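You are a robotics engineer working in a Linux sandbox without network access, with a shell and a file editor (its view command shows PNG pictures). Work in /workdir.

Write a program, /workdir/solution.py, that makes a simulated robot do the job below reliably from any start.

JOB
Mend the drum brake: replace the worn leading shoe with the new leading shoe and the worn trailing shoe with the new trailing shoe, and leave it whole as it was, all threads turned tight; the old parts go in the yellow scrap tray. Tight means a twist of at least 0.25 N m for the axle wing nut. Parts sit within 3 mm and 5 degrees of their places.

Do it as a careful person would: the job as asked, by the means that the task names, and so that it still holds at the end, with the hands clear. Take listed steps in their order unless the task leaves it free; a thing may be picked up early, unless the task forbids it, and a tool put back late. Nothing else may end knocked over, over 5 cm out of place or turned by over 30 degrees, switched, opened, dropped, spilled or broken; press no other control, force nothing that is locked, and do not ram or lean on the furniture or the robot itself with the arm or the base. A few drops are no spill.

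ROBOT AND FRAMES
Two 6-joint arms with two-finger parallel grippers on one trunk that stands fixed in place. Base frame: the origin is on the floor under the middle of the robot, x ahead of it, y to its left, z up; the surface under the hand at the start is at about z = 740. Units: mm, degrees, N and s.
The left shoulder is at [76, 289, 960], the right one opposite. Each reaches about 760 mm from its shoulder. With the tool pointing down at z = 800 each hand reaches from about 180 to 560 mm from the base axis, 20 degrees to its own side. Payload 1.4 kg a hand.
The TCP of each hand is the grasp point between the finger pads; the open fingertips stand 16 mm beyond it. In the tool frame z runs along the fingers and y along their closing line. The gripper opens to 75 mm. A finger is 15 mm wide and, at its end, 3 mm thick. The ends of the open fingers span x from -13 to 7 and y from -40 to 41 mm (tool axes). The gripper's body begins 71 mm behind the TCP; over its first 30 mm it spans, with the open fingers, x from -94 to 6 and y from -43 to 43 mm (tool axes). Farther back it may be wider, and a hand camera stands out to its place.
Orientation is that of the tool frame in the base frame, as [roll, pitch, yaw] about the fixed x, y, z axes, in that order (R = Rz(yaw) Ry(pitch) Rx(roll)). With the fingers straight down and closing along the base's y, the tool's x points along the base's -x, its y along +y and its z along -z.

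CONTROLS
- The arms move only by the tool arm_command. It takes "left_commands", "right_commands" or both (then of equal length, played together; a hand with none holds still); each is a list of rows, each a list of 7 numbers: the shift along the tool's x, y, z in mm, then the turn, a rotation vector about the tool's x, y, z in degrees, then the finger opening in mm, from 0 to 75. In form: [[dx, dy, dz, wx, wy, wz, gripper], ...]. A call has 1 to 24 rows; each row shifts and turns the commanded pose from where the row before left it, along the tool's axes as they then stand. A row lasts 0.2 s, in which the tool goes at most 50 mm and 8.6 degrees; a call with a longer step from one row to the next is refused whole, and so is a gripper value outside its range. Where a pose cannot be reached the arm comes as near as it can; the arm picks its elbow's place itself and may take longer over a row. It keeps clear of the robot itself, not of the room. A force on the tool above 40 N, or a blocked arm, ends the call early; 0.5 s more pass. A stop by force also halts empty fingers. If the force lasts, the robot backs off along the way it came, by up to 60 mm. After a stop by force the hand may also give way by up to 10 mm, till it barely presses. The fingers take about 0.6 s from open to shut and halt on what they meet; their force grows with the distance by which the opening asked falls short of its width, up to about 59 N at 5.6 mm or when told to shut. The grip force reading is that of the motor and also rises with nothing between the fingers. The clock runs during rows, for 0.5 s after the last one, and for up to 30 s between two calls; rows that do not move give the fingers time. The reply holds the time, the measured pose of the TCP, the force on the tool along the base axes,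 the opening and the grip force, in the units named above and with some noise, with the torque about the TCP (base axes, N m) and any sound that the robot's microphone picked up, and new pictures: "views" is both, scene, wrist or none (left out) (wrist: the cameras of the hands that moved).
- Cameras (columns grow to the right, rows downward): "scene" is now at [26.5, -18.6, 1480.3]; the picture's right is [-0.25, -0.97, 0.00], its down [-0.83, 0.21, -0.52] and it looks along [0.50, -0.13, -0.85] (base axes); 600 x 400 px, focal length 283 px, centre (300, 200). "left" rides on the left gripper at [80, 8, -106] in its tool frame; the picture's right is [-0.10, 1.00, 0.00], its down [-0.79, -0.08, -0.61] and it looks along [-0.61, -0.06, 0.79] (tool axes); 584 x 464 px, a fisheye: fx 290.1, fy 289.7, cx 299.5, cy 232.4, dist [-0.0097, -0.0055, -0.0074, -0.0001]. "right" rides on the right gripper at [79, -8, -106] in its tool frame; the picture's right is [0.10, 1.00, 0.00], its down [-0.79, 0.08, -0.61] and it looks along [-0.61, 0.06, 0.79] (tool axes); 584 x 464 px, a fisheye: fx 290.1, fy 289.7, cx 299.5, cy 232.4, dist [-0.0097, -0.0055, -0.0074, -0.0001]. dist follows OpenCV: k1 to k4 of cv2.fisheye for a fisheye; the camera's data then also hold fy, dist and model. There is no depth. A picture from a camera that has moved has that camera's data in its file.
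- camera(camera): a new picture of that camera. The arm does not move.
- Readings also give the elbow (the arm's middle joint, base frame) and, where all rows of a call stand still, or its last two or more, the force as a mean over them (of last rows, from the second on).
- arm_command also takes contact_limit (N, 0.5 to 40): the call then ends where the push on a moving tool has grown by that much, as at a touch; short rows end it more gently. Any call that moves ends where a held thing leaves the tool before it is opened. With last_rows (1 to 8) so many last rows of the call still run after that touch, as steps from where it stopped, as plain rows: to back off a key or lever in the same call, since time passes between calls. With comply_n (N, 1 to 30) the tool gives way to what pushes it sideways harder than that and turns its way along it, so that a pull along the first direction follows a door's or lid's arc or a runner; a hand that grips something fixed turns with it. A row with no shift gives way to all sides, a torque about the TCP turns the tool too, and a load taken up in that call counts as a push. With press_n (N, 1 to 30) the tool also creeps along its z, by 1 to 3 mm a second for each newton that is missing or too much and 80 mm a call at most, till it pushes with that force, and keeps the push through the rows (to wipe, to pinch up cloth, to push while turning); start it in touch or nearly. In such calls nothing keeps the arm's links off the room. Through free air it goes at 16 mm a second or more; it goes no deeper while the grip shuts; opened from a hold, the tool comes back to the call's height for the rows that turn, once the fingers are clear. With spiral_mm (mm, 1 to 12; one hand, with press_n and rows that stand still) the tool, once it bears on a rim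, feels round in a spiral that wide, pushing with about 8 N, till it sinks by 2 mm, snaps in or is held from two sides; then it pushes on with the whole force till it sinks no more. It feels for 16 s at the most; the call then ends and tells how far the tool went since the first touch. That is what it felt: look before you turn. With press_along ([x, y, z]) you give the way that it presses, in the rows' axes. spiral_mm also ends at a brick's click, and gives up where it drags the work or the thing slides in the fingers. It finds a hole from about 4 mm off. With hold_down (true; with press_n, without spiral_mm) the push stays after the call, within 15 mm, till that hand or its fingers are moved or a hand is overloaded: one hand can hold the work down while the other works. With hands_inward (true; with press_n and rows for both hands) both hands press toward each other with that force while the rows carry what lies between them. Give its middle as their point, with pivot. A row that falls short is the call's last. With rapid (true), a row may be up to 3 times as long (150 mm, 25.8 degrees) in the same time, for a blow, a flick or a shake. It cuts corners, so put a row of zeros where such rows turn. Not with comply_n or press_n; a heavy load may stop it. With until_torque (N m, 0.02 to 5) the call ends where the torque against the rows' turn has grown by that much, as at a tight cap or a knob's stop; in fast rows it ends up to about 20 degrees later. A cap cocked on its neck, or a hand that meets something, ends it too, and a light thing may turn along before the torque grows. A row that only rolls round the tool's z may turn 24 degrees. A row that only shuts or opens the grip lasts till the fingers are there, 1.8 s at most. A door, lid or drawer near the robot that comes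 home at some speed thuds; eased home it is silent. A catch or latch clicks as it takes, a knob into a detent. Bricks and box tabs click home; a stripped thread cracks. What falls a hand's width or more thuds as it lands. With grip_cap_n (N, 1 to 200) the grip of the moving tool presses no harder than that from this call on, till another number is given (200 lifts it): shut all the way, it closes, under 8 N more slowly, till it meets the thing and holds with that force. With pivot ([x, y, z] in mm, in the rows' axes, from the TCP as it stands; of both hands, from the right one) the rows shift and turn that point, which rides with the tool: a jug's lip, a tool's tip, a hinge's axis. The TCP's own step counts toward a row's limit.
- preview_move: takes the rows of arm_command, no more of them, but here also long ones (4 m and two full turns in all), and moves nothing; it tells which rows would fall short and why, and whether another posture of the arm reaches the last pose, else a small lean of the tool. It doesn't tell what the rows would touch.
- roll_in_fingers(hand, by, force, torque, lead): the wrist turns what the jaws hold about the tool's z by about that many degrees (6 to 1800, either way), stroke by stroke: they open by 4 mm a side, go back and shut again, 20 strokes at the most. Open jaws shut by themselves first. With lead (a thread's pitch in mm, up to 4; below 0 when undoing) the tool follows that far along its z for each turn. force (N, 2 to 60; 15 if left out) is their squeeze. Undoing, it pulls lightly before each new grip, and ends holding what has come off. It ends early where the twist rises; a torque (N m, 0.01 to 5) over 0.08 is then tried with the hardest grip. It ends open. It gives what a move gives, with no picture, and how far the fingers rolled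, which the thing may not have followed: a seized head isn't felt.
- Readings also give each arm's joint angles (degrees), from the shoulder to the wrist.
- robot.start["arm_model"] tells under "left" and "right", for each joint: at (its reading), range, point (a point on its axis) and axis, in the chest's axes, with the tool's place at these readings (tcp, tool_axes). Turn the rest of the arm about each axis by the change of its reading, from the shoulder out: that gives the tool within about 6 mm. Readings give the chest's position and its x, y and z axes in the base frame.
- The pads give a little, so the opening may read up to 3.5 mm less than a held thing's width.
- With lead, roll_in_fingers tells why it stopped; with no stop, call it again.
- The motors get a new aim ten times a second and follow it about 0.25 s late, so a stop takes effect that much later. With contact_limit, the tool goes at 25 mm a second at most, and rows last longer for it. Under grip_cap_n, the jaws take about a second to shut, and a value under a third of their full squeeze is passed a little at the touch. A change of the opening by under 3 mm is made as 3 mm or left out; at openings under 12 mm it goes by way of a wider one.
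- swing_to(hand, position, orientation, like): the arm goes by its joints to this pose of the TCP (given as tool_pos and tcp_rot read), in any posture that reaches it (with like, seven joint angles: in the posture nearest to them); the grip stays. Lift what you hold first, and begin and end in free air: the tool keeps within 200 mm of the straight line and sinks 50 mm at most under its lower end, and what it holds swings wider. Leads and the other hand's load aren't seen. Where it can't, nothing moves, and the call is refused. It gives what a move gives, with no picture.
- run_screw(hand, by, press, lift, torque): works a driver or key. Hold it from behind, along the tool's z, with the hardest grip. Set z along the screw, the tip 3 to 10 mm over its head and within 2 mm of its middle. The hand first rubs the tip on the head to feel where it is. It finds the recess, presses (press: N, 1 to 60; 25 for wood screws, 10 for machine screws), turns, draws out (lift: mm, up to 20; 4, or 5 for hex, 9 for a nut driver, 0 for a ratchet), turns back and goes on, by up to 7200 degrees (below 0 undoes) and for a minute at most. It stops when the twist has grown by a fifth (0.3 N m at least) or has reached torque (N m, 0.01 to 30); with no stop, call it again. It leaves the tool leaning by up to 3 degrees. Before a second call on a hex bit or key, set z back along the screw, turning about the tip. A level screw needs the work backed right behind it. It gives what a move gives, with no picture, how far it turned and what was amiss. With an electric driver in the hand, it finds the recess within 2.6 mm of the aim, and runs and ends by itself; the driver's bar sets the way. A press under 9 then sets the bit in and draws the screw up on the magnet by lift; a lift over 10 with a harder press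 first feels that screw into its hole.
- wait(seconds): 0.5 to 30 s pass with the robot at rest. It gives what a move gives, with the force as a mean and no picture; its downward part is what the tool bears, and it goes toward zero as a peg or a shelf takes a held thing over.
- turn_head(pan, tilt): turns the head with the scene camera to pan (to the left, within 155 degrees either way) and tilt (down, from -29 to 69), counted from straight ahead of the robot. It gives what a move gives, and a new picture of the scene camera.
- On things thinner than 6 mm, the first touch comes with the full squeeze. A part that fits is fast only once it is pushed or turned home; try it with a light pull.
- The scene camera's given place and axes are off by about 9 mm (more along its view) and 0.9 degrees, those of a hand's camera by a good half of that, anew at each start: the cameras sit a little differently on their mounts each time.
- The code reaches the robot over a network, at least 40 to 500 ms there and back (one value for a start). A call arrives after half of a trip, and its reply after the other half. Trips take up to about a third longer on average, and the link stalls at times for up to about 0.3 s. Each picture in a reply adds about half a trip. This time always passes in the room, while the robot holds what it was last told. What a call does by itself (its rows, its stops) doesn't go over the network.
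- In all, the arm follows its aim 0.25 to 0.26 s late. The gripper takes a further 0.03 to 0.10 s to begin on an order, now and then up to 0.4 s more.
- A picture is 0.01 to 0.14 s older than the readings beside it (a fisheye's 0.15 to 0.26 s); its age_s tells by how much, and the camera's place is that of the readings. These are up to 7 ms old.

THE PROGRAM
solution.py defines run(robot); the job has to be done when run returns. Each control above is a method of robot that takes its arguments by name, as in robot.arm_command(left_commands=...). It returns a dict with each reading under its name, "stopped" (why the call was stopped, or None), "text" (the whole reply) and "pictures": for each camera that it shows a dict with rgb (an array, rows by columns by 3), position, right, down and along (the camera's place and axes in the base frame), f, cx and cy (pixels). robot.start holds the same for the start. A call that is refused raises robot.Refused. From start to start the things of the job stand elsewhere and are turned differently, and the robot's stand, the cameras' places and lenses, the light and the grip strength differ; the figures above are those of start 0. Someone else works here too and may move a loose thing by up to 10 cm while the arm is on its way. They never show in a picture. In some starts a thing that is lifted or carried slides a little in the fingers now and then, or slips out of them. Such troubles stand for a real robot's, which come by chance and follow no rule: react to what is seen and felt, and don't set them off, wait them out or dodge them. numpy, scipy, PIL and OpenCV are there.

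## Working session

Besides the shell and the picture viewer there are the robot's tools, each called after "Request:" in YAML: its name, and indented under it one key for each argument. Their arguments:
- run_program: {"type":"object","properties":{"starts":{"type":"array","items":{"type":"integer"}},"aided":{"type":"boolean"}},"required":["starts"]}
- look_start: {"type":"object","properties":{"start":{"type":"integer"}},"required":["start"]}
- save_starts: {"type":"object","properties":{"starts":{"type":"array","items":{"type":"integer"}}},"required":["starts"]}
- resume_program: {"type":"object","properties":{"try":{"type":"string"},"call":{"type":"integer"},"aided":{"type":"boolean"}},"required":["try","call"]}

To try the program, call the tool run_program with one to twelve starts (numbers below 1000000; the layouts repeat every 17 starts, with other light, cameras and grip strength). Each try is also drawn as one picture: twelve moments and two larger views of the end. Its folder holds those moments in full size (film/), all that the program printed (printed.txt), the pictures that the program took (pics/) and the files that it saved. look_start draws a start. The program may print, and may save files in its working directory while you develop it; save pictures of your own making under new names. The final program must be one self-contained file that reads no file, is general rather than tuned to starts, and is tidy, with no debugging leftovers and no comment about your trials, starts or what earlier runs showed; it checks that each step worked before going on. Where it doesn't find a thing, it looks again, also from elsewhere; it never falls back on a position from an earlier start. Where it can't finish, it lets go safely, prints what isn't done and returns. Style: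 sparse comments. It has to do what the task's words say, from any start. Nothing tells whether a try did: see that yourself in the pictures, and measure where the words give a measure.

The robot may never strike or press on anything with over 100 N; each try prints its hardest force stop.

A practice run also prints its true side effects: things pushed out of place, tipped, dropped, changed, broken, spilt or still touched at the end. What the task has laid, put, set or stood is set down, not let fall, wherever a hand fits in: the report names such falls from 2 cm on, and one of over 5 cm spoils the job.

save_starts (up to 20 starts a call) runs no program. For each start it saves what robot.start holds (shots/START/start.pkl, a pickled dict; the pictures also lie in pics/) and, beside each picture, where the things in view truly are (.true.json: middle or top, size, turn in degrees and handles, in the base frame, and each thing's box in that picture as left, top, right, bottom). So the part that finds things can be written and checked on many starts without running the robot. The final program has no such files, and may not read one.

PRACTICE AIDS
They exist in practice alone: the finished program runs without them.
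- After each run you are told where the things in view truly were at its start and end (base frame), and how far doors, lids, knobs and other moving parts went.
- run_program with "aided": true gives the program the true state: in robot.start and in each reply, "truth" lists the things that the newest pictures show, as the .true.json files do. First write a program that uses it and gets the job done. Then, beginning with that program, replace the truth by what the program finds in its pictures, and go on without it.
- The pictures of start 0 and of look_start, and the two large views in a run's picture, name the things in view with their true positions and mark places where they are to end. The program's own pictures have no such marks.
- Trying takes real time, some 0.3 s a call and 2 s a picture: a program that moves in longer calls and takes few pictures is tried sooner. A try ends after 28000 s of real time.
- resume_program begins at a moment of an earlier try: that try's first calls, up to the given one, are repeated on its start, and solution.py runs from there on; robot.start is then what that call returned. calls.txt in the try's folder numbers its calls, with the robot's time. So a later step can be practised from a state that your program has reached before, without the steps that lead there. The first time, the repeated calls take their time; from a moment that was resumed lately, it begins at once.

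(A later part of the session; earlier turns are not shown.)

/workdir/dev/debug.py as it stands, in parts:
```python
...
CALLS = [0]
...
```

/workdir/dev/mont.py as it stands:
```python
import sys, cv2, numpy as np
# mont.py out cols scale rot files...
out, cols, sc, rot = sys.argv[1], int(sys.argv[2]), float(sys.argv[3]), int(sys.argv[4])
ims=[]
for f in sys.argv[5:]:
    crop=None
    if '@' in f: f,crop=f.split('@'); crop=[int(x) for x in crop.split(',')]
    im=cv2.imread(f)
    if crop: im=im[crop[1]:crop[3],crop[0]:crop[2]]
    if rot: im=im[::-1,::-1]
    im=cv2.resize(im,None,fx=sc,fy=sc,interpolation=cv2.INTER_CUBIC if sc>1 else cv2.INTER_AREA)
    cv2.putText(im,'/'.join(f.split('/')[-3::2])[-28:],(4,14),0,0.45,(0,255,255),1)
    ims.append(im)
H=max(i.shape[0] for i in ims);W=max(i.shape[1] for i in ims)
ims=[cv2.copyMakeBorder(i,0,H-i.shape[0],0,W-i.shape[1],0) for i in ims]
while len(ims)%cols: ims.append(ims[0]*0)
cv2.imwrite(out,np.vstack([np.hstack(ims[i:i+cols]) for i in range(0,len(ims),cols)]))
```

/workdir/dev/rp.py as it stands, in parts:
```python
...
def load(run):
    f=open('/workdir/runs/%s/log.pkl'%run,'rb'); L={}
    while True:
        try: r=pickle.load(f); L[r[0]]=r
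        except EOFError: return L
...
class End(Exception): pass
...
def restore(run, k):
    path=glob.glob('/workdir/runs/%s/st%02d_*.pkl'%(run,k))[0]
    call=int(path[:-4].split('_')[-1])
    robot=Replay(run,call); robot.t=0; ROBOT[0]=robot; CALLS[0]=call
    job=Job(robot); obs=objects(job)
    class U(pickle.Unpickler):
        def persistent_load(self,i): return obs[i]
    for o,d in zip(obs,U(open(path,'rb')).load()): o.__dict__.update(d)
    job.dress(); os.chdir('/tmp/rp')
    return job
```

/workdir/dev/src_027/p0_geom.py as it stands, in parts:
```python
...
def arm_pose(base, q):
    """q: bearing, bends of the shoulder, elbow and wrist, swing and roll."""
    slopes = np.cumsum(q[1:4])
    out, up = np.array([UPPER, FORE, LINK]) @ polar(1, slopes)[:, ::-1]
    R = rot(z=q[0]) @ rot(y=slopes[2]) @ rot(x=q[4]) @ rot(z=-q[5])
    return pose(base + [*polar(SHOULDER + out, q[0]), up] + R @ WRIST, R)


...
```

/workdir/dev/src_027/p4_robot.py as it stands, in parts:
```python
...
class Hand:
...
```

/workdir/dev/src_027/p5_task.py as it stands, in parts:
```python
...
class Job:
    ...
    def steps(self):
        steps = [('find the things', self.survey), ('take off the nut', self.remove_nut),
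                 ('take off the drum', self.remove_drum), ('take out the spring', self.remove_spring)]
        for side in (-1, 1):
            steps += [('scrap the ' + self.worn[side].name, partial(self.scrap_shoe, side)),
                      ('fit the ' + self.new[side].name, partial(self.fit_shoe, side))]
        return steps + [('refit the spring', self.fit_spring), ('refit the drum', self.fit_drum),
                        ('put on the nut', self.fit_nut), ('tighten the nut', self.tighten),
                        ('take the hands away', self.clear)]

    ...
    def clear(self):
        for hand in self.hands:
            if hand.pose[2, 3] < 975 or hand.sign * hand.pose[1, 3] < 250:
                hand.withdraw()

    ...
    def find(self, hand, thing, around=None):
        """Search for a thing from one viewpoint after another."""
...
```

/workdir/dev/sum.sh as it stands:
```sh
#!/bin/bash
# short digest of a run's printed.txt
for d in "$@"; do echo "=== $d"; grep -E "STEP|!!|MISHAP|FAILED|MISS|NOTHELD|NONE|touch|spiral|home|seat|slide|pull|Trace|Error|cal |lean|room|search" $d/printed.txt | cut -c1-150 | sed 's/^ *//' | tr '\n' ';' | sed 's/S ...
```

View /tmp/a.png

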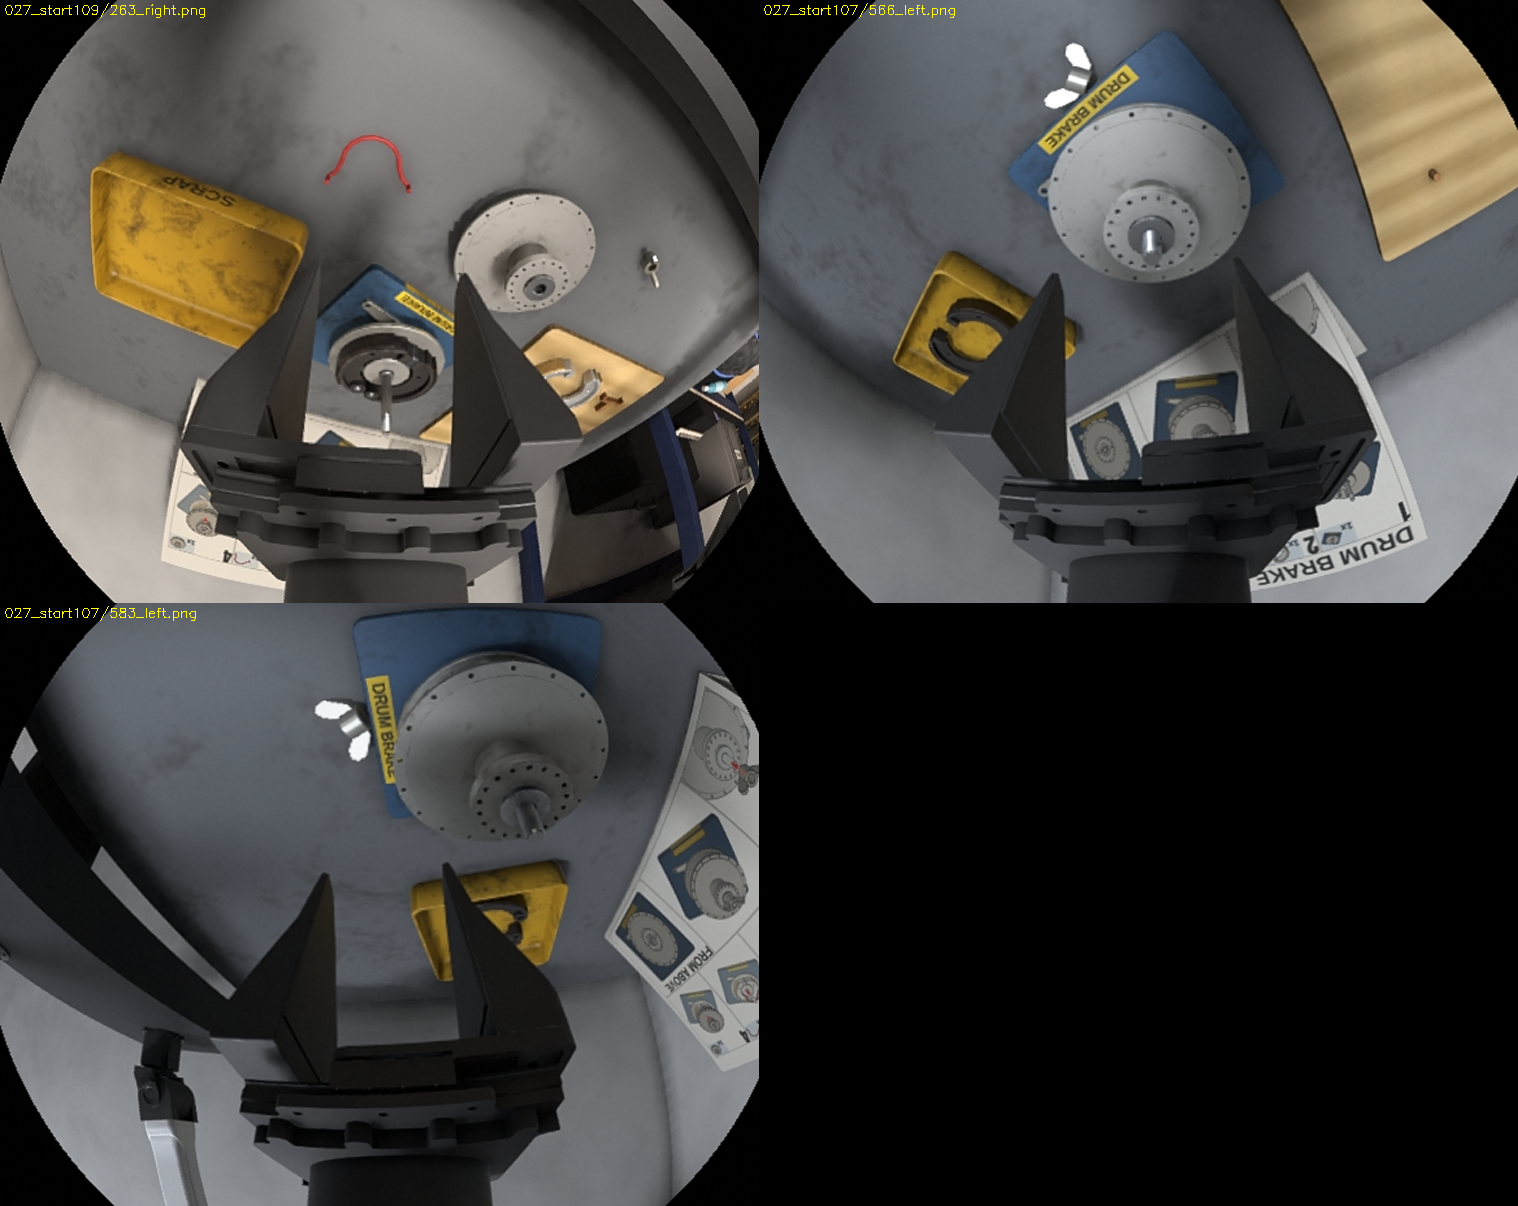

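```bash
cd /workdir; bash dev/sum.sh runs/027_start109 runs/027_start104 runs/027_start107 | cut -c1-2500
```

```text
=== runs/027_start109

STEP 0 find the things @0 t 0;search brake [523. -87.8 736.9 0.3 -0.1 -12.5] 15s @3;search tray [ 502.3 -314.2 735.3 -0.8 0.3 -0.3] 8s @3;search board [548.1 211.8 753.9 -0.5 0. 1.4] 7s @3;cal right 0.89 [ 84.6 -8.3 -108.1] @6;cal right 0.89 [ 84.7 -8.8 -107.9] @9;cal left 1.0 [ 71.2 1.4 -95.4] @13;cal left 0.99 [ 71.1 1.6 -95.5] @16;search new leading shoe [486.5 145. 754.7 0.1 -0.5 1.6] 23s @19;search new trailing shoe [486.5 176.6 755.1 0.8 -0.4 1.4] 28s @22;room 26.57 [349 -40] @22;room 28.13 [ 343 -180] @22;room 27.3 [283 100] @22;
STEP 1 take off the nut @22 t 55;lean 20 @23;pull 0.63 @141;pull 0.34 @153;pull 6.67 @165;
STEP 2 take off the drum @178 t 378;lean 20 @178;
STEP 3 take out the spring @201 t 417;lean 20 @201;!! call 220 arm_command {'stopped': 'stopped in row 4 (right hand): the held thing left the tool; the commanded pose is now the measured one', 'hear;MISHAP stopped in row 4 (right hand): the held thing left the tool; the commanded pose is now the measured one @220;40 r NOTHELD spring sup 0.07 sh 0.88 d [ -5.2 -4. -3.4 8.4 -4.7 -10.4] at [ 340.9 -179.5 85.3] [-2.6 12.8 23.5] @222;search spring [ 343.4 -194. 744. 11.9 4.6 -159.2] 3s @226;
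STEP 4 scrap the worn leading shoe @226 t 457;lean 20 @226;
STEP 5 fit the new leading shoe @255 t 505;lean 32 @256;52 l MISS new leading shoe sup 0.17 sh 0.91 d [ 1.2 -3.7 4.4 0.4 0.1 -0.1] at [486.8 144.2 14.8] [ 0.1 -0.4 1.7] @262;search new leading shoe NONE 10s @265;search new leading shoe NONE 9s @268;search new leading shoe [545.3 147.4 751.5 0.2 -0.5 4.1] 7s @271;slide [-3.9 0.4 -2.7 1. -0.8 -0.2] @290;touch -9.0 @303;home -0.17 @305;seat [ 0.2 0. 45.2 0.2 -0.1 -0.1] @311;
STEP 6 scrap the worn trailing shoe @311 t 618;lean 20 @312;
STEP 7 fit the new trailing shoe @339 t 666;lean 28 @340;slide [-2.8 -0.3 -1.9 -1.2 -0.3 0.9] @364;touch -9.09 @375;home -1.05 @377;seat [ 0.1 -0.1 45.1 -0.3 -0. 0.1] @383;
STEP 8 refit the spring @383 t 738;lean 20 @384;MISHAP the spring is out of reach @384;lean 20 @385;MISHAP the spring is out of reach @385;lean 20 @386;MISHAP the spring is out of reach @386;lean 20 @387;MISHAP the spring is out of reach @387;lean 20 @388;MISHAP the spring is out of reach @388;lean 20 @389;MISHAP the spring is out of reach @389;FAILED 8 refit the spring Trouble(Mishap('the spring is out of reach')) @389;
   40 r NOTHELD spring sup 0.07 sh 0.88 d [ -5.2  -4.   -3.4   8.4  -4.7 -10.4] at [ 340.9 -179.5   85.3] [-2.6 12.8 23.5] @222
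   52 l MISS new leading shoe sup 0.17 sh 0.91 d [ 1.2 -3.7  4.4  0.4  0.1 -0.1] at [486.8 144.2  14.8] [ 0.1 -0.4  1.7] @262
-19/90/46.9/0.0 -20/91/17.7/-0.08 -19/90/46.9/0.0 -19/90/17.7/0.01 -18/90/46.9/-0.02 -19/90/17.7/-0.03 -19/90/46.9/-0.03 -21/92/17.7/-0.06 -19/90/46.7/-0.01 -19/90/17.7/-0.06 -18/88/46.7/0.0 -19/90/17.7/-0.05 -19/90/46.9/-0.08 -21/92/17.7/-0.05 -19/90/46.7/0.01 -19/90/17.7/-0.04 -17/87/46.9/-0.04 -20/90/17.7/-0.06 -19/90/46.9/-0.05 -21/91/17.7/-0.02 -20/91/46.7/0.0 -19/90/17.7/-0.02 
 brake back plate [512.0, -91.0, 798.0] yaw -103.0 tilt 0 [740.0, 856.0]; new leading shoe [482.0, 114.0, 758.0] yaw -89.0 tilt 0 [749.0, 767.0]; new trailing shoe [480.0, 196.0, 758.0] yaw 91.0 tilt 180 [749.0, 767.0]; brake drum [341.0, -45.0, 770.0] yaw -86.0 tilt 0 [740.0, 800.0]; axle wing nut [278.0, 93.0, 752.0] yaw 61.0 tilt 0 [740.0, 764.0]; red horseshoe spring [338.0, -183.0, 895.0] yaw -68.0 tilt 13 [884.0, 905.0]; worn leading shoe [483.0, -360.0, 907.0] yaw -91.0 tilt 1 [898.0, 917.0]; worn trailing shoe [517.0, -66.0, 785.0] yaw 77.0 tilt 180 [776.0, 794.0];
=== runs/027_start104

STEP 0 find the things @0 t 0;search brake [542. 56.3 729.9 0. 0.3 2.5] 15s @3;search tray [ 499.4 -249.9 737.2 -0.7 2.6 -12.3] 8s @3;search board [552.4 338.9 743.1 -0.5 -0.3 -1.4] 7s @3;cal right 0.85 [ 80.3 -14.4 -106.8] @6;cal right 0.86 [ 80.1 -14.7 -107. ] @9;cal left 0.81 [ 80.2 13.8 -103.5] @13;cal left 0.82 [ 80.3 14.3 -103.2] @16;search new leading shoe [476.1 286. 754.7 -0.7 -0.5 -2.2] 22s @19;search new trailing shoe [477.6 316.9 754.2 0.3 -0.6 -2.6] 25s @22;room 32.96 [349 70] @22;room 25.43 [283 -90] @22;room 18.98 [333 190] @22;
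STEP 1 take off the nut @22 t 61;lean 20 @22;pull 0.78 @154;pull 7.71 @164;
STEP 2 take off the drum @177 t 425;lean 20 @177;
STEP 3 take out the spring @201 t 474;lean 20 @201;
STEP 4 scrap the worn leading shoe @224 t 520;lean 26 @225;
STEP 5 fit the new leading shoe @254 t 581;lean 20 @255;slide [-2.3 0.7 -2.8 0.4 -0.6 -1.6] @279;touch -5.99 @292;home -0.77 @294;seat [ 0.3 -0. 45.1 0.2 -0.1 -0.2] @300;
STEP 6 scrap the worn trailing shoe @300 t 669;lean 32 @301;
STEP 7 fit the new trailing shoe @334 t 737;lean 20 @335;72 l MISS new trailing shoe sup 0.07 sh 0.89 d [ 0.1 0.3 -0.1 -0. -0. -0. ] at [475.5 316. 15.4] [ 0.2 -0.3 -1.7] @341;search new trailing shoe [489.4 229.2 754.2 -0. -0.4 3. ] 10s @344;slide [-2.6 -0.2 -1.7 0.3 -0.7 2.2] @367;touch -8.09 @374;home -0.44 @376;seat [-0.1 0. 45.3 -0.2 -0.2 0.3] @382;
STEP 8 refit the spring @382 t 838;lean 20 @382;slide [-0.9 -0.2 3.8 -0.4 -1.4 0.6] @403;touch 0.87 @414;spiral 0.87 @415;spiral -0.7 @416;touch -0.06 @432;spiral -2.0 @433;spiral -2.13 @434;touch -0.12 @444;spiral -1.57 @445;spiral -1.14 @446;MISHAP the spring does not go in @446;lean 20 @448;slide [-0.8 -0.1 3.8 -0.3 -1.1 0.3] @454;touch 0.15 @466;spiral -1.13 @467;spiral -1.66 @468;touch 0.42 @475;spiral -0.58 @476;spiral -1.34 @477;touch 0.53 @483;spiral -0.98 @484;spiral -0.82 @485;MISHAP the spring does not go in @485;lean 20 @487;slide [-0.8 -0.1 4.4 -1. -1.5 0.8] @494;touch 0.42 @508;spiral -0.63 @509;spiral -0.96 @510;touch 0.43 @519;spiral -0.41 @520;spiral -0.42 @521;touch -0.22 @533;spiral -0.11 @534;spiral -0.33 @535;MISHAP the spring does not go in @535;lean 20 @537;slide [-0.5 -0.2 4.3 -1.6 -1.2 0.4] @543;touch 0.37 @555;spiral -0.35 @556;spiral -0.43 @557;touch -0.11 @567;spiral 0.1 @568;spiral 0.39 @569;touch 0.4 @578;spiral -0.0 @579;spiral -0.06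 @580;MISHAP the spring does not go in @580;lean 20 @582;slide [-0.3 -0.2 4.6 -2. -1.4 0.2] @590;touch -0.01 @597;spiral -0.2 @598;spiral -0.55 @599;touch -0.26 @614;spiral 0.25 @615;spiral -0.2 @616;touch 0.14 @623;spiral 0.23 @624;spiral -0.22 @625;MISHAP the spring does not go in @625;lean 20 @627;slide [-0.4 -0.1 4.6 -1.7 -1.5 0.5] @633;touch -0.5 @649;spiral -0.51 @650;spiral -0.83 @651;touch -0.05 @662;spiral -0.04 @663;spiral -0.07 @664;touch -0.01 @674;spiral 0.01 @675;spiral -0.13 @676;MISHAP the spring does not go in @676;FAILED 8 refit the spring Trouble(Mishap('the spring does not go in')) @676;
   72 l MISS new trailing shoe sup 0.07 sh 0.89 d [ 0.1  0.3 -0.1 -0.  -0.  -0. ] at [475.5 316.   15.4] [ 0.2 -0.3 -1.7] @341
   98 l held spring sup 0.58 sh 0.89 d [ 0.  -0.1 -0.2 -0.5 -1.6 -0.2] at [526.6  66.8  56. ] [-0.6 -1.1  1.9] @448
   99 l held spring sup 0.61 sh 0.88 d [ 0.   0.1 -0.2 -1.2 -0.8 -0.9] at [529.1  66.8 171.4] [-1.  -1.5  1.7] @451
   107 l held spring sup 0.62 sh 0.79 d [ 0.1 -0.  -0.1 -0.2  0.1 -0.1] at [528.6  66.1  61.6] [0.1 0.3 2.2] @480
   109 l held spring sup 0.62 sh 0.88 d [ 0.1 -0.1 -0.   0.1 -0.8 -0.5] at [527.4  66.3  56.4] [ 0.1 -0.4  1.6] @487
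   110 l held spring sup 0.61 sh 0.88 d [ 0.5 -0.1 -0.   0.1  0.7 -1.3] at [529.6  65.8 169. ] [-0.8 -1.1  2. ] @490
   116 l held spring sup 0.63 sh 0.80 d [-0.   0.  -0.   0.2  0.5  0.3] at [529.   65.2  62.5] [0.1 0.4 2.5] @515
   120 l held spring sup 0.63 sh 0.89 d [-0.5  0.1 -0.   0.4 -1.2  1. ] at [526.9  65.7  56.9] [ 0.1 -0.7  2.7] @537
   121 l held spring sup 0.63 sh 0.88 d [ 0.1  0.  -0.3 -0.7 -0.7 -0.8] at [529.8  65.7 170.2] [-0.5 -1.1  1.7] @540
   125 l held spring sup 0.62 sh 0.79 d [-0.4  0.1  0.5 -0.   0.7  0.5] at [527.   66.   60.2] [0.  0.7 2.6] @552
   131 l held spring sup 0.59 sh 0.88 d [-0.1 -0.  -0.   0.6 -0.6  0.6] at [526.8  65.5  57.3] [ 0.6 -0.6  2.9] @582
   132 l held spring sup 0.62 sh 0.88 d [ 0.3 -0.1 -0.2 -0.3  0.2 -1.3] at [528.4  65.  171.4] [-0.5 -0.5  1. ] @585
   136 l held spring sup 0.65 sh 0.80 d [-0.3  0.1  0.4  0.2  0.2  0.5] at [528.5  65.4  62.7] [ 0.2 -0.1  2.9] @594
   138 l held spring sup 0.64 sh 0.79 d [ 0.  -0.  -0.1 -0.4  0.1 -0.6] at [529.7  65.2  62.1] [-0.1 -0.2  1.9] @605
   140 l held spring sup 0.65 sh 0.79 d [-0.2  0.1 -0.2 -0.2 -0.1  0.9] at [528.7  64.9  60.2] [-0.2 -0.1  3.2] @620
   142 l held spring sup 0.63 sh 0.88 d [-0.2 -0.   0.1 -0.2 -0.9 -0.5] at [528.3  65.6  57.1] [-0.4 -0.6  1.8] @627
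   147 l held spring sup 0.62 sh 0.81 d [-0.3  0.   0.3 -0.3  0.5 -0.3] at [528.9  65.7  61.9] [-0.4  0.1  1.8] @640
   149 l held spring sup 0.64 sh 0.81 d [-0.1  0.1  0.1 -0.1 -0.3  0.1] at [528.1  65.8  61.9] [-0.  -0.1  2.2] @657
   151 l held spring sup 0.61 sh 0.80 d [-0.  -0.   0.   0.4  0.4  0.5] at [528.3  65.7  61. ] [0.4 0.3 2.7] @668
   152 l see brake sup 0.65 sh 0.89 d [-0.   0.  -0.1 -0.   0.  -0.1] at [529.   65.3  -0.4] [ 0.  -0.1  2.2] @668
-71/90/46.7/-0.02 -72/91/17.8/-0.09 -71/90/46.9/0.0 -71/90/17.8/-0.06 -71/90/46.8/-0.07 -71/90/17.8/-0.06 -71/90/46.9/-0.04 -73/92/17.9/-0.02 -71/90/46.9/-0.01 -71/90/17.8/-0.04 -70/89/46.9/-0.03 -71/90/17.8/-0.03 -71/90/46.9/-0.03 -72/91/17.9/-0.07 -72/90/46.9/-0.07 -72/91/17.8/-0.03 -71/90/46.9/-0.07 -72/90/17.8/-0.06 -71/90/46.9/0.03 -71/90/17.8/-0.08 -71/90/46.9/0.03 -71/90/17.9/-0.02 
 brake back plate [531.0, 68.0, 798.0] yaw -88.0 tilt 0 [740.0, 856.0]; new leading shoe [532.0, 41.0, 785.0] yaw -87.0 tilt 0 [776.0, 794.0]; new trailing shoe [529.0, 95.0, 785.0] yaw 92.0 tilt 180 [776.0, 794.0]; brake drum [351.0, 71.0, 770.0] yaw -100.0 tilt 0 [740.0, 800.0]; axle wing nut [337.0, 194.0, 752.0] yaw -23.0 tilt 0 [740.0, 764.0]; red horseshoe spring [287.0, -88.0, 742.0] yaw -150.0 tilt 12 [732.0, 752.0]; worn leading shoe [484.0, -280.0, 753.0] yaw -101.0 tilt 0 [744.0, 762.0]; worn trailing shoe [501.0, -201.0, 753.0] yaw 79.0 tilt 180 [744.0, 762.0];
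=== runs/027_start107

STEP 0 find the things @0 t 0;search brake [478.9 48.5 724. -1. 1.5 5.5] 16s @3;search tray [ 524.3 -219.6 732.8 -1.8 3.2 12. ] 2s @3;search board [525.1 342.3 729.3 -1.9 1. 0.6] 2s @3;cal right 0.97 [ 81.6 -6.8 -109.2] @6;cal right 0.91 [ 81.7 -6.8 -109.3] @9;cal left 0.92 [ 84.4 9.9 -110. ] @13;cal left 0.94 [ 84.4 10.1 -109.9] @16;search new leading shoe [475.4 285.1 754.6 -0.2 -0.3 0.3] 18s @19;search new trailing shoe [475.3 316.4 755.6 -0. -0.2 -0.1] 25s @22;room 25.61 [309 50] @22;room 19.71 [333 180] @22;room 14.36 [ 263 -130] @22;
STEP 1 take off the nut @22 t 58;lean 20 @22;pull 0.63 @146;pull 9.51 @156;
STEP 2 take off the drum @169 t 398;lean 20 @169;
STEP 3 take out the spring @195 t 448;lean 20 @195;
STEP 4 scrap the worn leading shoe @219 t 495;lean 20 @220;
STEP 5 fit the new leading shoe @251 t 554;lean 20 @252;slide [-1.7 0.5 -2.1 0. -0.4 -2.3] @273;touch -7.17 @281;home -0.35 @283;seat [ 0.3 -0. 45. 0. -0.1 -0.2] @289;
STEP 6 scrap the worn trailing shoe @289 t 625;lean 24 @290;
STEP 7 fit the new trailing shoe @317 t 680;lean 20 @318;slide [-1.5 -0.3 -2.1 -0.5 -0.6 0.8] @337;touch -5.43 @349;home 0.09 @351;seat [-0. 0. 45.5 -0.3 -0.3 0. ] @357;
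STEP 8 refit the spring @357 t 756;lean 20 @357;slide [ 0.5 -0.1 1.4 0.1 -1.8 -0.7] @379;touch 1.18 @391;spiral -2.84 @392;home 4.88 @394;seat [-0.3 -0.3 50.1 0.1 -0.6 0.6] @399;
STEP 9 refit the drum @399 t 835;lean 20 @399;slide [-1.3 0.1 0.2 0.3 0.1 0.3] @419;touch -6.71 @426;home -1.07 @429;seat [ 0.1 -0. 37. -0. -0.1 -0. ] @434;
STEP 10 put on the nut @434 t 903;lean 20 @434;slide [ 0.8 1.2 0.9 -2.7 1.2 0.2] @458;touch -1.22 @470;spiral -1.12 @471;spiral -1.63 @472;touch -1.69 @482;spiral -1.75 @483;spiral -1.67 @484;touch -5.07 @502;home 4.01 @504;seat None @509;search nut [411.9 71.6 740. 5. -1.7 -91.9] 3s @512;MISHAP the nut is not seated @512;lean 20 @513;120 l MISS nut sup 0.56 sh 1.01 d [ 3.1 0.6 1.4 0.2 -0.4 -0.1] at [414.6 66.4 0. ] [ -0. -0. -90.1] @516;search nut [417.3 61.1 734.2 -1.4 2.8 -91.6] 3s @519;122 l MISS nut sup 0.57 sh 1.01 d [ 0.6 -0.9 0.5 -0.2 -0.2 -0.3] at [415.1 62.3 -0. ] [ 0. -0. -88.5] @522;search nut [416.9 61.9 737.5 2.3 -1. -88.1] 2s @525;MISHAP the left hand is held up @535;lean 20 @536;MISHAP the left hand is held up @537;lean 20 @538;MISHAP the left hand is held up @539;lean 20 @540;MISHAP the left hand is held up @541;lean 20 @542;MISHAP the left hand is held up @543;FAILED 10 put on the nut Trouble(Mishap('the left hand is held up')) @543;
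   85 l held spring sup 0.59 sh 0.90 d [-0.2  0.2  0.6 -0.2 -0.4  0.3] at [485.1  58.2 162.6] [-0.7 -0.3  4.6] @374
   118 l meas nut sup 0.37 sh 0.98 d [ 0.1  2.2 -1.1 -7.6 -1.1 10.6] @509
   120 l MISS nut sup 0.56 sh 1.01 d [ 3.1  0.6  1.4  0.2 -0.4 -0.1] at [414.6  66.4   0. ] [ -0.   -0.  -90.1] @516
   121 l see nut sup 0.65 sh 1.00 d [-1.3 -2.4 -0.3 -0.   0.   3.2] at [415.1  62.3  -0. ] [  0.   -0.  -88.5] @519
   122 l MISS nut sup 0.57 sh 1.01 d [ 0.6 -0.9  0.5 -0.2 -0.2 -0.3] at [415.1  62.3  -0. ] [  0.   -0.  -88.5] @522
   124 l see nut sup 0.62 sh 1.00 d [-1.3  3.7 -2.3  0.4  0.7  1. ] at [416.9  60.7  -0.1] [  0.   -0.  -87.1] @528
-74/89/46.8/0.01 -75/91/17.8/-0.04 -74/90/46.9/-0.02 -74/90/17.8/-0.03 -74/90/46.8/-0.06 -74/90/17.8/-0.03 -74/90/46.9/-0.05 -73/89/17.8/-0.01 -74/90/46.8/-0.03 -75/91/17.8/-0.05 -76/92/46.9/-0.02 -74/90/17.8/-0.07 -74/90/46.8/-0.03 -74/90/17.8/-0.04 -74/90/46.8/-0.02 -75/90/17.8/-0.04 -75/90/46.8/-0.09 -75/91/17.8/-0.07 -74/89/46.8/-0.04 -76/91/17.8/-0.05 -75/91/46.9/0.03 -74/90/17.8/0.02 
 brake back plate [492.0, 64.0, 798.0] yaw -85.0 tilt 0 [740.0, 856.0]; new leading shoe [494.0, 37.0, 785.0] yaw -84.0 tilt 0 [776.0, 794.0]; new trailing shoe [489.0, 90.0, 785.0] yaw 95.0 tilt 180 [776.0, 794.0]; brake drum [493.0, 64.0, 807.0] yaw -84.0 tilt 0 [777.0, 837.0]; axle wing nut [402.0, 65.0, 749.0] yaw 121.0 tilt 90 [734.0, 765.0]; red horseshoe spring [496.0, 64.0, 785.0] yaw -84.0 tilt 0 [780.0, 791.0]; worn leading shoe [541.0, -245.0, 753.0] yaw -78.0 tilt 0 [744.0, 762.0]; worn trailing shoe [527.0, -164.0, 753.0] yaw 101.0 tilt 180 [744.0, 762.0];
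```

```bash
cd /workdir; ls runs/027_start109/pics | grep png | tr '\n' ' '; python3 dev/mont.py /tmp/a.png 2 7 0 runs/027_start109/pics/263_right.png@230,85,340,165 runs/027_start109/pics/259_right.png@230,85,340,165 2>/dev/null || python3 dev/mont.py /tmp/a.png 1 8 0 runs/027_start109/pics/263_right.png@230,85,340,165; sed -n 205,230p runs/027_start109/calls.txt | cut -c1-200; python3 - <<'E'
import pickle
f=open('/workdir/runs/027_start109/log.pkl','rb')
while True:
    try: r=pickle.load(f)
    except EOFError: break
    if 208<=r[0]<=227:
        print(r[0], r[1], r[3].get('right_tool_pos'), r[3].get('right_gripper_width'), r[3].get('stopped'), r[3].get('heard'), [ (t['centre'],t['yaw'],t['tilt']) for t in r[3].get('truth',[]) if 'spring' in t['name']])
E
```

```text
000_left.png 000_right.png 000_scene.png 003_scene.png 007_right.png 011_right.png 016_left.png 020_left.png 023_left.png 027_left.png 032_right.png 036_right.png 038_right.png 046_right.png 054_right.png 072_right.png 089_right.png 107_right.png 126_right.png 143_right.png 161_right.png 179_right.png 200_right.png 205_right.png 211_right.png 215_right.png 218_right.png 225_right.png 230_right.png 236_right.png 239_right.png 245_right.png 254_right.png 259_right.png 263_right.png 266_right.png 269_right.png 276_right.png 279_right.png 284_right.png 287_right.png 294_right.png 298_left.png 301_left.png 304_left.png 308_left.png 311_left.png 314_left.png 318_left.png 324_left.png 327_left.png 331_left.png 341_left.png 353_left.png 358_right.png 361_right.png 367_right.png 370_right.png 373_right.png 376_right.png 383_right.png 387_left.png 390_left.png 401_left.png 405_left.png 409_left.png 415_left.png 429_left.png 205 425.6 s arm_command
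206 427.0 s arm_command
207 428.4 s arm_command
208 429.5 s wait
209 429.6 s camera
210 432.6 s arm_command
211 434.1 s arm_command
212 435.5 s arm_command
213 436.9 s arm_command
214 439.3 s arm_command
215 440.8 s arm_command
216 443.8 s arm_command
217 444.9 s wait
218 445.0 s camera
219 448.6 s arm_command
220 450.9 s arm_command
221 452.0 s wait
222 452.1 s camera
223 453.8 s arm_command
224 455.6 s arm_command
225 456.7 s wait
226 456.8 s camera
227 463.0 s arm_command
228 464.1 s wait
229 464.2 s camera
230 467.0 s arm_command
208 wait [512.9, -92.4, 822.9] 56.0 None None [([515.0, -92.0, 785.0], -103.0, 0)]
209 camera None None None None [([515.0, -92.0, 785.0], -103.0, 0)]
210 arm_command [512.2, -92.6, 808.9] 56.0 None None [([515.0, -92.0, 785.0], -103.0, 0)]
211 arm_command [512.9, -90.6, 811.2] 56.0 None None [([515.0, -92.0, 785.0], -103.0, 0)]
212 arm_command [511.9, -92.5, 808.9] 56.0 None None [([515.0, -92.0, 785.0], -103.0, 0)]
213 arm_command [512.5, -91.8, 809.1] 56.0 None None [([515.0, -92.0, 785.0], -103.0, 0)]
214 arm_command [513.8, -93.0, 805.3] 56.0 None None [([515.0, -92.0, 785.0], -103.0, 0)]
215 arm_command [514.8, -92.6, 804.1] 44.8 None None [([514.0, -92.0, 786.0], -103.0, 0)]
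216 arm_command [514.5, -93.6, 821.6] 44.6 None None [([514.0, -93.0, 802.0], -103.0, 0)]
217 wait [514.5, -93.6, 821.6] 44.6 None None [([514.0, -93.0, 803.0], -103.0, 0)]
218 camera None None None None [([514.0, -93.0, 803.0], -103.0, 0)]
219 arm_command [343.1, -183.3, 913.5] 44.6 None None [([338.0, -183.0, 895.0], -68.0, 13)]
220 arm_command [341.2, -181.9, 839.6] 5.9 stopped in row 4 (right hand): the held thing left the tool; the commanded pose is now the measured one thud []
221 wait [341.1, -181.8, 839.4] 0.0 None None []
222 camera None None None None []
223 arm_command [341.0, -181.7, 839.4] 55.7 None None []
224 arm_command [317.2, -193.5, 906.3] 55.7 None None []
225 wait [317.2, -193.5, 906.3] 55.7 None None []
226 camera None None None None []
227 arm_command [519.4, -140.2, 895.5] 20.5 None None []
```

View /tmp/a.png

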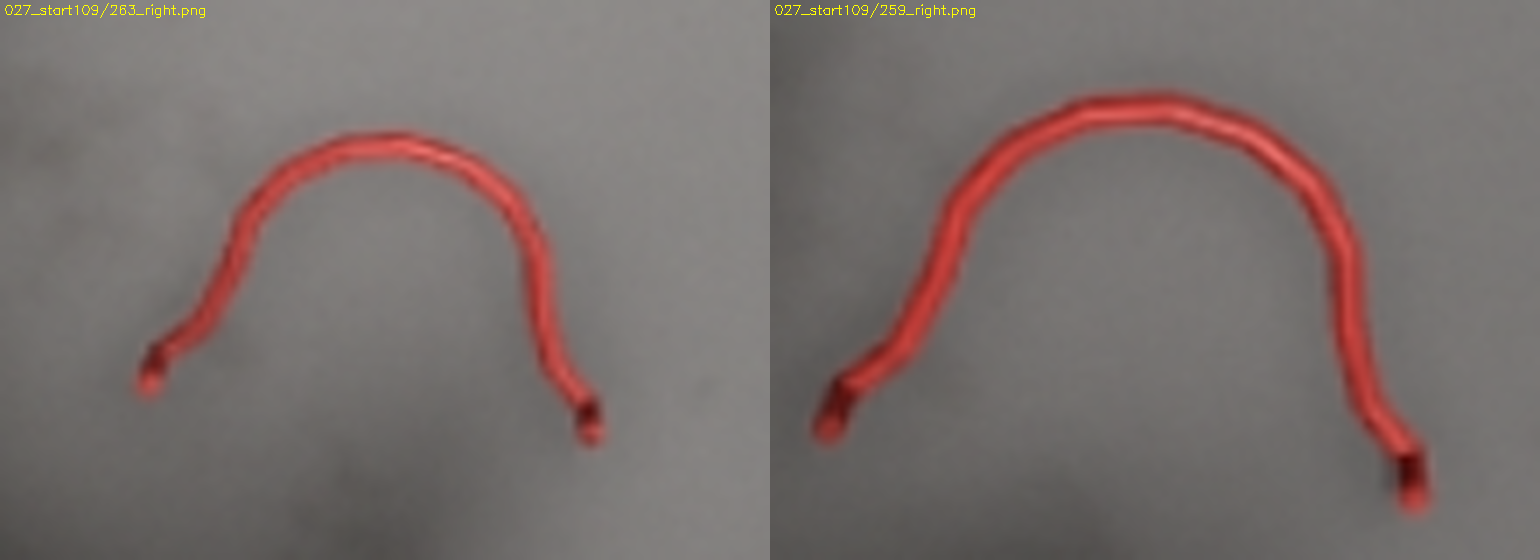

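```bash
cd /workdir; grep -E "drum|STEP (2|9|3|10)|MISHAP" runs/027_start111/printed.txt | cut -c1-170; grep -h -B1 -A4 "left the tool" runs/02[5-7]*/printed.txt | grep -E "NOTHELD|search|!!" | cut -c1-200
```

```text
    MISHAP the left hand is held up @193
STEP 2 take off the drum @227 t 491
   40 l held drum sup 0.86 sh 0.91 d [-0.  -0.   0.5 -0.1 -0.2  7.2] at [521.8  21.6 128.9] [-0.2 -0.6 10.5] @242
   41 l held drum sup 0.96 sh 0.91 d [ 0.  -0.  -0.1  0.2  0.1  0. ] at [349.7 -31.1  23.7] [ 0.1  0.1 -7.5] @246
   42 l see drum sup 0.95 sh 1.00 d [ 1.4 -1.5  0.5  0.1  0.1 -0.1] at [349.6 -30.9   0.2] [ 0.1  0.1 -7.5] @252
STEP 3 take out the spring @252 t 535
STEP 9 refit the drum @470 t 922
   101 l see drum sup 0.98 sh 1.00 d [ 0.1  0.9 -0.7  0.2  0.1  0.2] at [349.5 -32.9   0.1] [-0.   0.2 -7.7] @473
   102 l see drum sup 0.98 sh 1.00 d [ 0.4 -0.1 -0.2  0.1 -0.2  0.1] at [349.5 -32.9   0.1] [-0.   0.1 -7.6] @476
   103 l held drum sup 0.97 sh 0.90 d [-0.2 -0.3  0.2 -0.1 -0.2  0.1] at [349.1 -32.8  19.1] [ 0.1  0.  -7.5] @483
   104 l held drum sup 0.83 sh 0.91 d [-0.1 -0.   0.  -0.  -0.1  0.1] at [523.2  21.8 136.5] [-0.1 -0.7  3.3] @486
   106 l held drum sup 0.88 sh 0.91 d [-0.   0.  -0.   0.   0.1 -0. ] at [522.1  21.2 120.9] [-0.1 -0.2  3. ] @491
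   108 l held drum sup 0.90 sh 0.91 d [ 0.   0.  -0.   0.   0.  -0.1] at [521.2  21.7 108.7] [0.1 0.2 3. ] @495
   111 l meas drum sup 0.95 sh 0.98 d [-0.3  0.1  0.2  0.   0.1 -0.2] @507
STEP 10 put on the nut @507 t 986
    truth brake drum [514.0, 13.0, 807.0] yaw -68.0 tilt 0 [777.0, 837.0]
    truth drum brake leaflet [816.0, 68.0, 873.0] yaw -92.0 tilt 0 [740.0, 1005.0]
  !! call 334 arm_command {'stopped': 'stopped in row 11 (left hand): the held thing left the tool; the commanded pose is now the measured one'}
   73 l NOTHELD new trailing shoe sup 0.35 sh 0.78 d [ -1.3   0.5  -5.4 -17.9 -31.1  -1.4] at [490.3 248.4  43.5] [-0.  -0.7 -0.5] @336
    search new trailing shoe [493.8 239.6 755.1   0.3  -0.7  -5.5] 9s @340
  !! call 266 arm_command {'stopped': 'stopped in row 9 (left hand): the held thing left the tool; the commanded pose is now the measured one'}
   53 l NOTHELD new leading shoe sup 0.44 sh 0.92 d [-1.2  2.7 -4.1 16.8 23.9  1.6] at [475.7 132.6  39. ] [-0.1 -0.4  1.4] @268
    search new leading shoe [470.3 142.1 752.4  -0.6  -0.2  -0.6] 9s @272
  !! call 286 arm_command {'stopped': 'stopped in row 4 (left hand): the held thing left the tool; the commanded pose is now the measured one'}
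   58 l NOTHELD new leading shoe sup 0.40 sh 0.79 d [ 2.9  0.8 13.3  7.8  9.5 -1.4] at [469.7 141.2 118.7] [ 0.1 -0.1 -1. ] @288
    search new leading shoe [411.  150.4 753.7  -0.2   0.9  25.8] 10s @292
  !! call 272 arm_command {'stopped': 'stopped in row 11 (left hand): the held thing left the tool; the commanded pose is now the measured one'}
   53 l NOTHELD new leading shoe sup 0.31 sh 0.92 d [ 0.1  4.5 -5.7 19.2 32.6  1.7] at [478.6 167.6  44.5] [ 0.2 -0.5 -0.5] @274
    search new leading shoe [468.4 178.9 755.2   0.2   0.1  -1.2] 9s @278
  !! call 220 arm_command {'stopped': 'stopped in row 4 (right hand): the held thing left the tool; the commanded pose is now the measured one', 'heard': 'thud'}
   40 r NOTHELD spring sup 0.07 sh 0.88 d [ -5.2  -4.   -3.4   8.4  -4.7 -10.4] at [ 340.9 -179.5   85.3] [-2.6 12.8 23.5] @222
    search spring [ 343.4 -194.   744.    11.9    4.6 -159.2] 3s @226
```

```bash
cd /workdir; cat > /tmp/x.py <<'E'
SRC='/workdir/dev/src_027'
exec(open('/workdir/dev/rp.py').read())
import io, contextlib
_go=Hand.go
LOG=[]
def go(self,*path,**kw):
    _go(self,*path,**kw)
    q=self.angles
    tr=arm_pose(self.base,q+self.trim)[:3,3]-arm_pose(self.base,q)[:3,3]
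    LOG.append((CALLS[0],kw,(self.pose-path[-1])[:3,3],tr))
Hand.go=go
def stop(*a,**k): raise End()
Job.insert=stop
for run in ['026_start1','026_start4','027_start102','027_start104','027_start105','027_start107','027_start111']:
  for k,name in ((8,'fit_spring'),(10,'fit_nut')):
    if not glob.glob('/workdir/runs/%s/st%02d_*.pkl'%(run,k)): continue
    LOG.clear()
    buf=io.StringIO()
    with contextlib.redirect_stdout(buf):
        job=restore(run,k)
        try: getattr(job,name)()
        except End as e: pass
    print(run,name,' | '.join('%d e%s t%s'%(c,e,t) for c,kw,e,t in LOG[-3:-1]), [l[l.find(' d '):l.find(' at ')] for l in buf.getvalue().split('\n') if 'held' in l])
E
python3 /tmp/x.py
```

```text
026_start1 fit_spring 393 e[-0.6 -0.1 -1.1] t[-0.2  0.5 -0.1] | 394 e[-0.7 -0.3  0.1] t[-0.2  0.5 -0.1] [' d [-0.5 -1.3 -0.1  1.  -0.5  0.1]']
026_start1 fit_nut 487 e[-0.1  0.3  1.5] t[0. 0. 0.] | 488 e[0.  0.6 0.5] t[0. 0. 0.] [' d [-0.2 -0.9 -0.8 -2.8  2.6 -0.8]']
026_start4 fit_spring 413 e[-0.2  0.7  0.4] t[ 0.3 -0.3  0. ] | 414 e[-0.2  0.7  1.2] t[ 0.3 -0.3  0. ] [' d [-0.   0.9 -0.  -0.8 -0.3  0.5]']
026_start4 fit_nut 535 e[-0.4  0.7 -0.2] t[0.5 0.6 0.2] | 536 e[-0.5  0.6  0.6] t[0.5 0.6 0.2] [' d [ 0.6  1.   0.2  2.7 -0.1 -0.3]']
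027_start102 fit_spring 403 e[-0.7  0.5  0.1] t[ 0.5 -0.3 -0.3] | 404 e[-0.3  1.2 -0.4] t[ 0.5 -0.3 -0.3] [' d [-0.9  1.6  0.4 -1.2 -0.7  0.2]']
027_start102 fit_nut 478 e[0.5 0.5 0.8] t[0.9 1.1 1.1] | 479 e[-0.1  0.6  0.3] t[1.  1.1 1.1] [' d [-0.4  0.4 -0.3  1.6 -0.1 -0.9]']
027_start104 fit_spring 390 e[-0.4 -0.2 -1.1] t[0.4 0.3 0.2] | 391 e[ 0.  -0.9 -2. ] t[0.4 0.3 0.2] [' d [-0.1 -0.9  0.1  0.7  0.3  0.9]']
027_start105 fit_spring 370 e[-0.5  0.3  0. ] t[2.7 0.5 0.1] | 371 e[-0.2 -0.2 -1. ] t[2.7 0.5 0.1] [' d [-0.8  0.7  0.7 -0.9 -0.6 -0.3]']
027_start105 fit_nut 516 e[0.  0.7 0.9] t[0. 0. 0.] | 517 e[-0.4  0.4  0.7] t[0. 0. 0.] [' d [-0.   1.2  0.3  1.9 -0.1 -0.9]']
027_start107 fit_spring 366 e[-0.1  0.4  0.1] t[ 1.  -0.6 -0.6] | 367 e[-0.6  0.9 -0.3] t[ 1.  -0.6 -0.6] [' d [-0.1  0.6  0.2  0.3 -0.2 -1.3]']
027_start107 fit_nut 447 e[ 0.2  0.6 -0.2] t[-0.2 -2.1  1.9] | 448 e[ 0.9 -0.3  0.7] t[-0.2 -2.2  1.8] [' d [ 0.3 -0.4  0.  -2.2 -0.4  0.5]']
027_start111 fit_spring 432 e[-0.8  0.6 -0.2] t[ 1.1 -0.4 -0.1] | 433 e[-0.6 -0.   0.6] t[ 1.1 -0.4 -0.1] [' d [-0.9 -0.8  0.2  0.7 -0.  -1.2]']
027_start111 fit_nut 515 e[-0.2 -0.3 -1. ] t[0.7 0.  0.5] | 516 e[-1.5  0.4 -0.3] t[0.7 0.  0.5] [' d [-0.5  1.   0.1  1.2  0.1  1.1]']
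```

```bash
cd /workdir; ls runs/027_start109/film; python3 -c "
from PIL import Image; import glob
for f in sorted(glob.glob('runs/027_start109/film/*'))[:3]: print(f, Image.open(f).size)"; cat start0/pics/000_scene.json; python3 dev/mont.py /tmp/a.png 1 2.6 0 start0/pics/000_scene.png
```

```text
00_0s.png
01_33s.png
02_75s.png
03_109s.png
04_143s.png
05_183s.png
06_232s.png
07_289s.png
08_364s.png
09_500s.png
10_627s.png
11_749s.png
runs/027_start109/film/00_0s.png (640, 400)
runs/027_start109/film/01_33s.png (640, 400)
runs/027_start109/film/02_75s.png (640, 400)
{"position": [26.5, -18.6, 1480.3], "right": [-0.249, -0.9685, 0.0], "down": [-0.8272, 0.2126, -0.5202], "along": [0.5038, -0.1295, -0.8541], "f": 283.0, "cx": 300.0, "cy": 200.0, "age_s": 0.019}
```

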